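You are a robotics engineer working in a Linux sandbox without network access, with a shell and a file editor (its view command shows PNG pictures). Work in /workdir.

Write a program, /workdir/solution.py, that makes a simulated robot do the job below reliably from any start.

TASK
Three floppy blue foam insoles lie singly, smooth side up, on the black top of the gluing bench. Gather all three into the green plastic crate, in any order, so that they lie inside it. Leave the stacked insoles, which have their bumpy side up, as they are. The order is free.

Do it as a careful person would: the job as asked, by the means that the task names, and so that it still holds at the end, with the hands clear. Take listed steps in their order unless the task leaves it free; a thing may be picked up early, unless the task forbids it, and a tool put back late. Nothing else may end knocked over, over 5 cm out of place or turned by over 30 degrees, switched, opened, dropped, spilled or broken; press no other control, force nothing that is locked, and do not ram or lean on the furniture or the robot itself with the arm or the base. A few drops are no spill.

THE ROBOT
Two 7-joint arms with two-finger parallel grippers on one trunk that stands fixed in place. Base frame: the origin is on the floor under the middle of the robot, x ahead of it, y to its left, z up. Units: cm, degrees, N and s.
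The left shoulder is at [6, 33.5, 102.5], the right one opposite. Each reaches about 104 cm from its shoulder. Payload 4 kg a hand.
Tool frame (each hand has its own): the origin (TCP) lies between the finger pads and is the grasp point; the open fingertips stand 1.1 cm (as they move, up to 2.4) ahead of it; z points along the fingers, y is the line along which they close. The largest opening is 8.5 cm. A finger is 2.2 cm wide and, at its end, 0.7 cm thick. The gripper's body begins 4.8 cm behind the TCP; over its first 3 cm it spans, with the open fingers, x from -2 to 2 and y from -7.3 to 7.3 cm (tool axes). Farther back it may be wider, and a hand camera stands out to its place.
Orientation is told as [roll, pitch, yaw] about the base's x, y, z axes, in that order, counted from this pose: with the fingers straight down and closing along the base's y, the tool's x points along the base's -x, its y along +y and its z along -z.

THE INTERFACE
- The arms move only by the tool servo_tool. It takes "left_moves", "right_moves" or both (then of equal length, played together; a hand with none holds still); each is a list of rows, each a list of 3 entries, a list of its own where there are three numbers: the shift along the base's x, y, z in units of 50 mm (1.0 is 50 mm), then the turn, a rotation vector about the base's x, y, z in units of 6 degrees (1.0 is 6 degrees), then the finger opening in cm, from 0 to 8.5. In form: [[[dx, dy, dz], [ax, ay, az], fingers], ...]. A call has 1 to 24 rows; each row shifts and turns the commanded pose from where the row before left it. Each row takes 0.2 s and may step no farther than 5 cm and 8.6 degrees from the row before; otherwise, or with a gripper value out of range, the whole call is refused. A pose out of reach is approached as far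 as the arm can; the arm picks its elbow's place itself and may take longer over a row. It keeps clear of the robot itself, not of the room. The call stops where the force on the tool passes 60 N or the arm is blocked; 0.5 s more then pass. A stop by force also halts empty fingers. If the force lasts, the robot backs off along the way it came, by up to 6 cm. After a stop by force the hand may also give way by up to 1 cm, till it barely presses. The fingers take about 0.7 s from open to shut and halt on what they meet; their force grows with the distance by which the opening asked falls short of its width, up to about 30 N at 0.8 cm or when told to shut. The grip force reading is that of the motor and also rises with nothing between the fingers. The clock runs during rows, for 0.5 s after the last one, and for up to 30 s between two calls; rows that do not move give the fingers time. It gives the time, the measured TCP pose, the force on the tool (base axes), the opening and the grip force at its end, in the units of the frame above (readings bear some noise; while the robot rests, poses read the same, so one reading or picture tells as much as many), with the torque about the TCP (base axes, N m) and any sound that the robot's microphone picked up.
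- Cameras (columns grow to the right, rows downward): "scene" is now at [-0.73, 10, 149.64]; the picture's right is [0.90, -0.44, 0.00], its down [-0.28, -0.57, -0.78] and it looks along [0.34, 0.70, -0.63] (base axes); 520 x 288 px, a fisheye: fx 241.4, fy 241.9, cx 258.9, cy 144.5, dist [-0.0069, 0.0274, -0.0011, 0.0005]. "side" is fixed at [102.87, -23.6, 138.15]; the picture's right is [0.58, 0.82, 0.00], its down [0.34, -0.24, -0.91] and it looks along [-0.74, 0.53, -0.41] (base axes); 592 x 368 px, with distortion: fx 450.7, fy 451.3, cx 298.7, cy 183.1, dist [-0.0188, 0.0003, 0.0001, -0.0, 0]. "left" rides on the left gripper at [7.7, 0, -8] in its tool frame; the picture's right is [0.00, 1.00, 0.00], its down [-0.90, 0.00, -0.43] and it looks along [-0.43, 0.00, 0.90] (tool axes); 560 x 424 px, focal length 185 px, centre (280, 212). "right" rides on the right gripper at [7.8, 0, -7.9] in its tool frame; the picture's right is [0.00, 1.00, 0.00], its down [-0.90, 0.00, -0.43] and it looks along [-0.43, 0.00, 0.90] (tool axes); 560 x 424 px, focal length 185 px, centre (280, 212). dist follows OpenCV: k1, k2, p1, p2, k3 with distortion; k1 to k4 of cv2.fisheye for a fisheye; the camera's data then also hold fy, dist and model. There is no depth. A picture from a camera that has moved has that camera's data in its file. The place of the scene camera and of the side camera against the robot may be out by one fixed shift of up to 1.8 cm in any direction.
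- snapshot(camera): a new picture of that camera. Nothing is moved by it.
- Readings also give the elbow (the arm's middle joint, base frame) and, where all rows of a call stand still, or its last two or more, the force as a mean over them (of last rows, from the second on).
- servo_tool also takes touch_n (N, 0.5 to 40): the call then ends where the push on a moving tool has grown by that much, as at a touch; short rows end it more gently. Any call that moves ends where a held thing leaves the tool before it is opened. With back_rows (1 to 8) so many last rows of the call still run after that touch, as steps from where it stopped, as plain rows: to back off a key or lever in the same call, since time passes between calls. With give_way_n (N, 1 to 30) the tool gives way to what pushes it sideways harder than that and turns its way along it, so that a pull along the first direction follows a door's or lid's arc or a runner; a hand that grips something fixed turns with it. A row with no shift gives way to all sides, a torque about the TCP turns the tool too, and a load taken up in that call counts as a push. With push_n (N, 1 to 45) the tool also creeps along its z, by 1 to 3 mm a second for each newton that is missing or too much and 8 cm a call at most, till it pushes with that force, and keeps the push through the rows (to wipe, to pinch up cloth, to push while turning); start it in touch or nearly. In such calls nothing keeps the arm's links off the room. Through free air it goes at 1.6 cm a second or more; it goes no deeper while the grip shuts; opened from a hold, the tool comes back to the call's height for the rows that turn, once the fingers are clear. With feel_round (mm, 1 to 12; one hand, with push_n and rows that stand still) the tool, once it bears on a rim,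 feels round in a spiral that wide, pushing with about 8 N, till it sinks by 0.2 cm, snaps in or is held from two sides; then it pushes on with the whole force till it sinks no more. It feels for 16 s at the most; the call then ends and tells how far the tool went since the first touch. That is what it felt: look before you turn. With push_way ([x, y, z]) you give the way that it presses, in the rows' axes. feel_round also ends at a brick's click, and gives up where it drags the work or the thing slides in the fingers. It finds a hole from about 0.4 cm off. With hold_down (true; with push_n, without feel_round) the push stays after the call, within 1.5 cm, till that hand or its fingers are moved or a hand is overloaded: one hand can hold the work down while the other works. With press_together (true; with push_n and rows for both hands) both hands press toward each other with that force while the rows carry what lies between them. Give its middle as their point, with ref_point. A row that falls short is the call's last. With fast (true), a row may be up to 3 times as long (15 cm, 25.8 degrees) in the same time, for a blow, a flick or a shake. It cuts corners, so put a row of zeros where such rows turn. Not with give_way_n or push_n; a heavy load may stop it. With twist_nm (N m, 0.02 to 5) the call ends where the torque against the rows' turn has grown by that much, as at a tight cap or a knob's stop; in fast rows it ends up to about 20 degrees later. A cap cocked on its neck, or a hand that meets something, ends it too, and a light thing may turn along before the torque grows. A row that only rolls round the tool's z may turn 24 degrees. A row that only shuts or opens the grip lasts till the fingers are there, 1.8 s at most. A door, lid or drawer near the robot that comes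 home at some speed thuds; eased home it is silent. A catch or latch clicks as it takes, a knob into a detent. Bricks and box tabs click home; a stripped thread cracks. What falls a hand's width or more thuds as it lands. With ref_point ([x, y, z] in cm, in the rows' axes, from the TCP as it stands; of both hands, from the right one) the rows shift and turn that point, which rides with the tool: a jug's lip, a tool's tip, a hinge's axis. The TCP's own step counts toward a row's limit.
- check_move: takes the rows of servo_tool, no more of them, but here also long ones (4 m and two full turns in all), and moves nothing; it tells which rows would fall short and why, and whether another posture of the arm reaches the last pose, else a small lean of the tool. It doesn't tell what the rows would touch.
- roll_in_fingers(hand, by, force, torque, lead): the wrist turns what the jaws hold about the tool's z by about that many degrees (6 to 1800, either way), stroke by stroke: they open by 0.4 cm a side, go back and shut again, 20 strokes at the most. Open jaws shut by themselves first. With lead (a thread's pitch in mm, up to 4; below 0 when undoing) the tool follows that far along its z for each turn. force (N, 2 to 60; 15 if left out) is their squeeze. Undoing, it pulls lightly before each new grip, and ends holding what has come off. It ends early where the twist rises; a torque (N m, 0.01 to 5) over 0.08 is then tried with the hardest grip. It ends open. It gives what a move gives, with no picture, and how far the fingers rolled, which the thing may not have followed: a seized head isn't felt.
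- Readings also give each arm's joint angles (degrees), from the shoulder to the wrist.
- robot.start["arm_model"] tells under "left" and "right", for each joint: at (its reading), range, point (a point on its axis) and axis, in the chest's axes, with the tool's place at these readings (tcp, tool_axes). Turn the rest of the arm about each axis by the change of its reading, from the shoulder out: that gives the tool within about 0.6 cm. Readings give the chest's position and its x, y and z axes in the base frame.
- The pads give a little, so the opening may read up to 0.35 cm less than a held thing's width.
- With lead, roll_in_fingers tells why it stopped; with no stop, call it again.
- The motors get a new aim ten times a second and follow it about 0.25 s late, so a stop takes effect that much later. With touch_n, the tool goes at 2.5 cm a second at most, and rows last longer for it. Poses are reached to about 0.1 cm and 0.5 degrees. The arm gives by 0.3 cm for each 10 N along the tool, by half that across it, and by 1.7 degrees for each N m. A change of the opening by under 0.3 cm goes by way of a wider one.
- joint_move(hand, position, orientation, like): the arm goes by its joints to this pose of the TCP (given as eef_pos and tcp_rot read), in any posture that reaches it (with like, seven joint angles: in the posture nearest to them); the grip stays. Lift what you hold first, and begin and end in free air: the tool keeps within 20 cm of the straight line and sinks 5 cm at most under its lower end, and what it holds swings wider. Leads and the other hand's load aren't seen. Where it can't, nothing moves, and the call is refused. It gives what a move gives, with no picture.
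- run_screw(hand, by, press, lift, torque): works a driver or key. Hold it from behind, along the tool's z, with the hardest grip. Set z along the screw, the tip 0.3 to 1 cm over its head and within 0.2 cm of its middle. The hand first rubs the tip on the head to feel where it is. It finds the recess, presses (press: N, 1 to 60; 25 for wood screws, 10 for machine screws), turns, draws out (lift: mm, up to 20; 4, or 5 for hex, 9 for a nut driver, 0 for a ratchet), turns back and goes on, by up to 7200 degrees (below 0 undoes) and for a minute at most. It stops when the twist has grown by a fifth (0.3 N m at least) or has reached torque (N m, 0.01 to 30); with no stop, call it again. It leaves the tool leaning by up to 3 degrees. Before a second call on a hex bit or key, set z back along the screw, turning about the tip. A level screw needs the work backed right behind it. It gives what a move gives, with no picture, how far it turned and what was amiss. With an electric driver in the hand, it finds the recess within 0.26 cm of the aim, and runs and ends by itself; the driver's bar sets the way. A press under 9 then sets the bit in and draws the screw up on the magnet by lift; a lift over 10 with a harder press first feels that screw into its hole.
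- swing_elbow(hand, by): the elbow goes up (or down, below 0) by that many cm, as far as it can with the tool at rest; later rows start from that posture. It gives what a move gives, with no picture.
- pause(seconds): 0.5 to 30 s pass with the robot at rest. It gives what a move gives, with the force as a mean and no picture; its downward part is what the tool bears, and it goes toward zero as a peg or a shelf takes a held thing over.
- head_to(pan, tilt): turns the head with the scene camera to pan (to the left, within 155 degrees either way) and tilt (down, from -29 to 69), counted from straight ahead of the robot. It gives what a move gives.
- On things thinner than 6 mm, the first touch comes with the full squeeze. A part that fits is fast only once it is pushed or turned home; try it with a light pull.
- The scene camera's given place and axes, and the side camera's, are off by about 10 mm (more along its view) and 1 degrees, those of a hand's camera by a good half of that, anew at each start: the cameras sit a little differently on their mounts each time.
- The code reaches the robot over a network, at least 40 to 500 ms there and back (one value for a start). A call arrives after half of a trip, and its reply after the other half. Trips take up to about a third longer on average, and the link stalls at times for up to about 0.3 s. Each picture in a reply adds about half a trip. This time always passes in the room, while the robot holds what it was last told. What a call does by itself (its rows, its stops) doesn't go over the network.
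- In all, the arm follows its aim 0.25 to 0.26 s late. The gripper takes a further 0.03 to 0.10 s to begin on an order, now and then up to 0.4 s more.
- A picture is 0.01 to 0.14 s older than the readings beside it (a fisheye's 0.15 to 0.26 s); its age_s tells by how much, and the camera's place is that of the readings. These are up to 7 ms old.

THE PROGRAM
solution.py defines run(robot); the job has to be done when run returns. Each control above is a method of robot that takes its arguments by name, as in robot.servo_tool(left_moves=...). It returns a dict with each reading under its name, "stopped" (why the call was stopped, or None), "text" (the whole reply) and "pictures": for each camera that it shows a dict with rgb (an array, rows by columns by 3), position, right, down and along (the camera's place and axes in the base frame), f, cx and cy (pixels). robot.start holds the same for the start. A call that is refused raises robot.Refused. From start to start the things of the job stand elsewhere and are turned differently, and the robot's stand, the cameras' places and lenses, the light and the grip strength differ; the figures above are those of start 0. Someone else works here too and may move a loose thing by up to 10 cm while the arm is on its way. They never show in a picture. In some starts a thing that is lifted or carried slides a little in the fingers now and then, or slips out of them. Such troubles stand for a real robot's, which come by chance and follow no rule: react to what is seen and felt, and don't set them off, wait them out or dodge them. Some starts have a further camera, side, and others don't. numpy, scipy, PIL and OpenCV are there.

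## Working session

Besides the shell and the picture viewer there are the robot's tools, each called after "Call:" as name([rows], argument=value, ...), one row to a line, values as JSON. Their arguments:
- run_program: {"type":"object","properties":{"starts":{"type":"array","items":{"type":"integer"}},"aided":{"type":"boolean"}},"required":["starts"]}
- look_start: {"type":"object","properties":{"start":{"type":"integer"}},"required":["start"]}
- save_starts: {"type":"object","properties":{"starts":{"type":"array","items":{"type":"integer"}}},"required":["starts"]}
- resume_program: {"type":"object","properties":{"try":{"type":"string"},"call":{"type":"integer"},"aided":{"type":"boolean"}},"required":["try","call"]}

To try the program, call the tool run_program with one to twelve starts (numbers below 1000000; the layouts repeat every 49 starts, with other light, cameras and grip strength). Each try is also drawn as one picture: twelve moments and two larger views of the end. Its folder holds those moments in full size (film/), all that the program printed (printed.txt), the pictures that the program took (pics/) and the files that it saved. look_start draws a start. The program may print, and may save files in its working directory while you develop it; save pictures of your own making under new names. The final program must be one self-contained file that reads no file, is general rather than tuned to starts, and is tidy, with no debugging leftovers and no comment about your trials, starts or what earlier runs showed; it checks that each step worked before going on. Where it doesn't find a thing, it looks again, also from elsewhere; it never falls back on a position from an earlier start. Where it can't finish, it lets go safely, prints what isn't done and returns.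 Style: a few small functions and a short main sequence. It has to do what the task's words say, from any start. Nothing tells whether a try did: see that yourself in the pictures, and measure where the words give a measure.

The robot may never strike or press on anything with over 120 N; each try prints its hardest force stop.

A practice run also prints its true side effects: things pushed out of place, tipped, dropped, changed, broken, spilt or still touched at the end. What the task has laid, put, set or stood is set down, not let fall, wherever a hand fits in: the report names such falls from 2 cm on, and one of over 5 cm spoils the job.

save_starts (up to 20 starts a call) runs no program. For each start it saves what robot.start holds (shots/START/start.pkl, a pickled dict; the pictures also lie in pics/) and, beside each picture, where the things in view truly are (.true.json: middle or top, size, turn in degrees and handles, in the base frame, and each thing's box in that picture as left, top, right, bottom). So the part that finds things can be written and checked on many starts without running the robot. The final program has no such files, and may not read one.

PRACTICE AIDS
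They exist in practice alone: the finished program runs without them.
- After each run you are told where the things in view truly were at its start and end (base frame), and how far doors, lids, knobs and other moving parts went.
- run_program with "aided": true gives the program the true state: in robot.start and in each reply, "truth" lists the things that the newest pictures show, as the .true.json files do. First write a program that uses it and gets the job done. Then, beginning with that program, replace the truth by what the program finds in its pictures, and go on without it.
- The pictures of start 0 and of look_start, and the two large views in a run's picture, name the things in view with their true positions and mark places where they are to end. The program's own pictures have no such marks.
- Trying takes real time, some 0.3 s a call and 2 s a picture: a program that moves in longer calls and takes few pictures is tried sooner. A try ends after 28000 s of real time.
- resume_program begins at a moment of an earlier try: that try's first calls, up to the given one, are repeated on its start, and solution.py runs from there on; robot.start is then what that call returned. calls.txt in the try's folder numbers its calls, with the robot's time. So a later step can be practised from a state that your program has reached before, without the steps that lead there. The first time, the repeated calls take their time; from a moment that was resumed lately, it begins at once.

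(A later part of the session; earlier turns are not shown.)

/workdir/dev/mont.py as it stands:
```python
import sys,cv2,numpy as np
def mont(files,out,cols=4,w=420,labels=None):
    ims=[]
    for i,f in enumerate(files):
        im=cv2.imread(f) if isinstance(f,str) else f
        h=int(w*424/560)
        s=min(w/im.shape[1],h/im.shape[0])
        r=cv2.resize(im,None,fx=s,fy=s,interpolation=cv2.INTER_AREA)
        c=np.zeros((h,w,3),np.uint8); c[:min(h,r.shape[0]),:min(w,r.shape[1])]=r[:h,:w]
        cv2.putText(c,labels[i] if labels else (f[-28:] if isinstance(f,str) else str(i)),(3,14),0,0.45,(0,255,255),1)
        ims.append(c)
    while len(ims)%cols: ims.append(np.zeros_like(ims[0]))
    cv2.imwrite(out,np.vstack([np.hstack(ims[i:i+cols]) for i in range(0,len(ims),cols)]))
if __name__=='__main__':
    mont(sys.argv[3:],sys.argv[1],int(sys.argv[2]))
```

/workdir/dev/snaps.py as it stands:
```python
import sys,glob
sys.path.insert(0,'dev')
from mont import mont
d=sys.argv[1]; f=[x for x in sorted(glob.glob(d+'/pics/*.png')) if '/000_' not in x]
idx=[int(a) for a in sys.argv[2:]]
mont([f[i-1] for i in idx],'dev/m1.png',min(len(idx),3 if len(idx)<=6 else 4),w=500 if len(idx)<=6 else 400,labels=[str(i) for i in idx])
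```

View /workdir/runs/056_start733452/film.png

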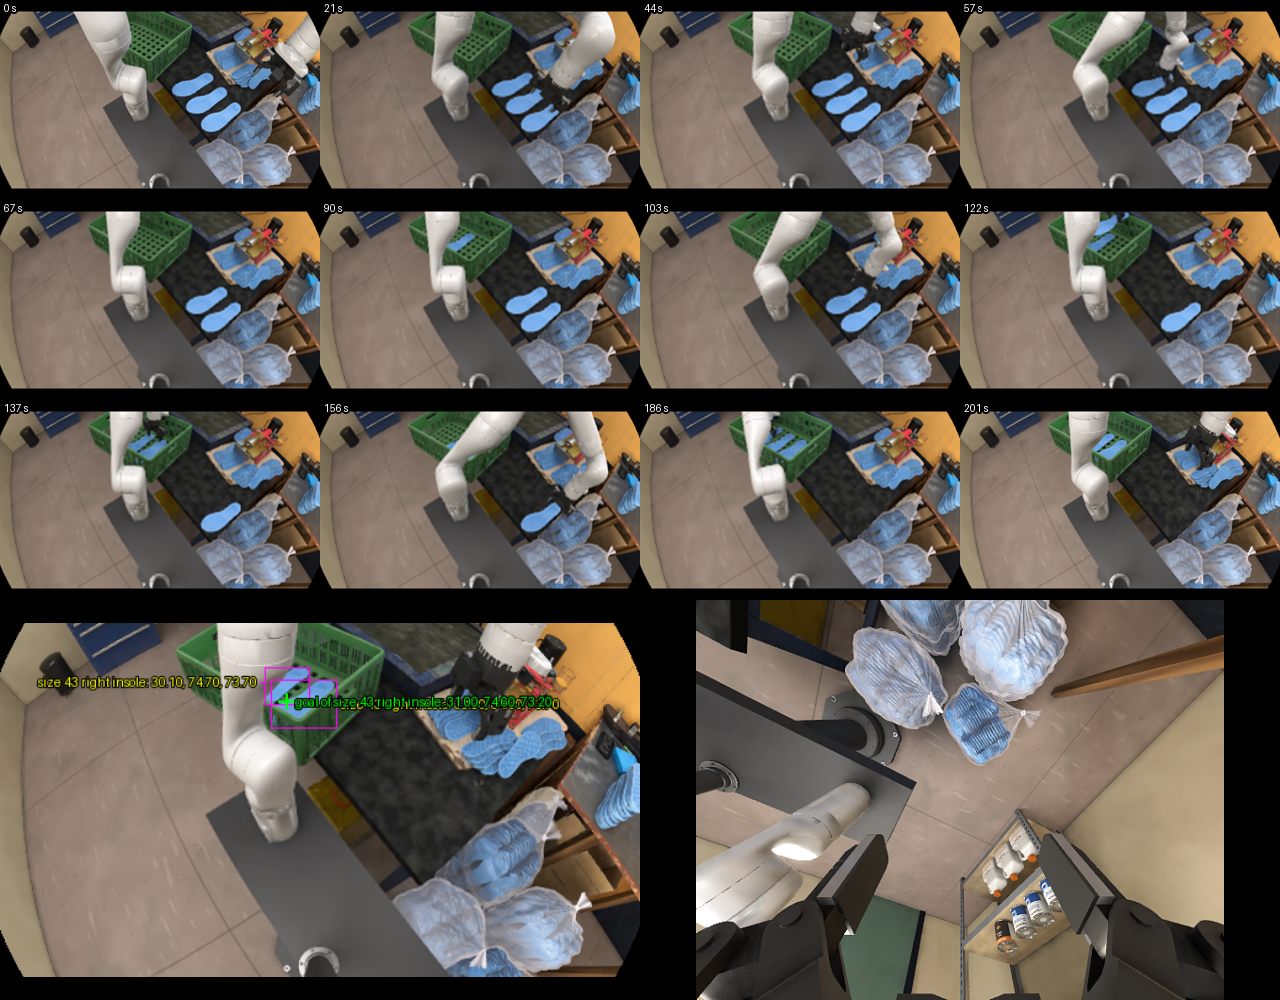

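```bash
cd /workdir && python3 dev/snaps.py runs/052_start880446 30 31
```

```text
(no output)
```

View /workdir/dev/m1.png

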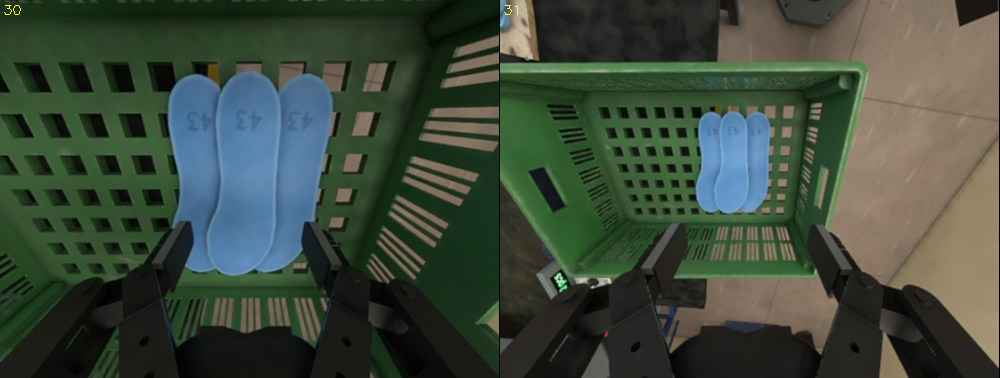

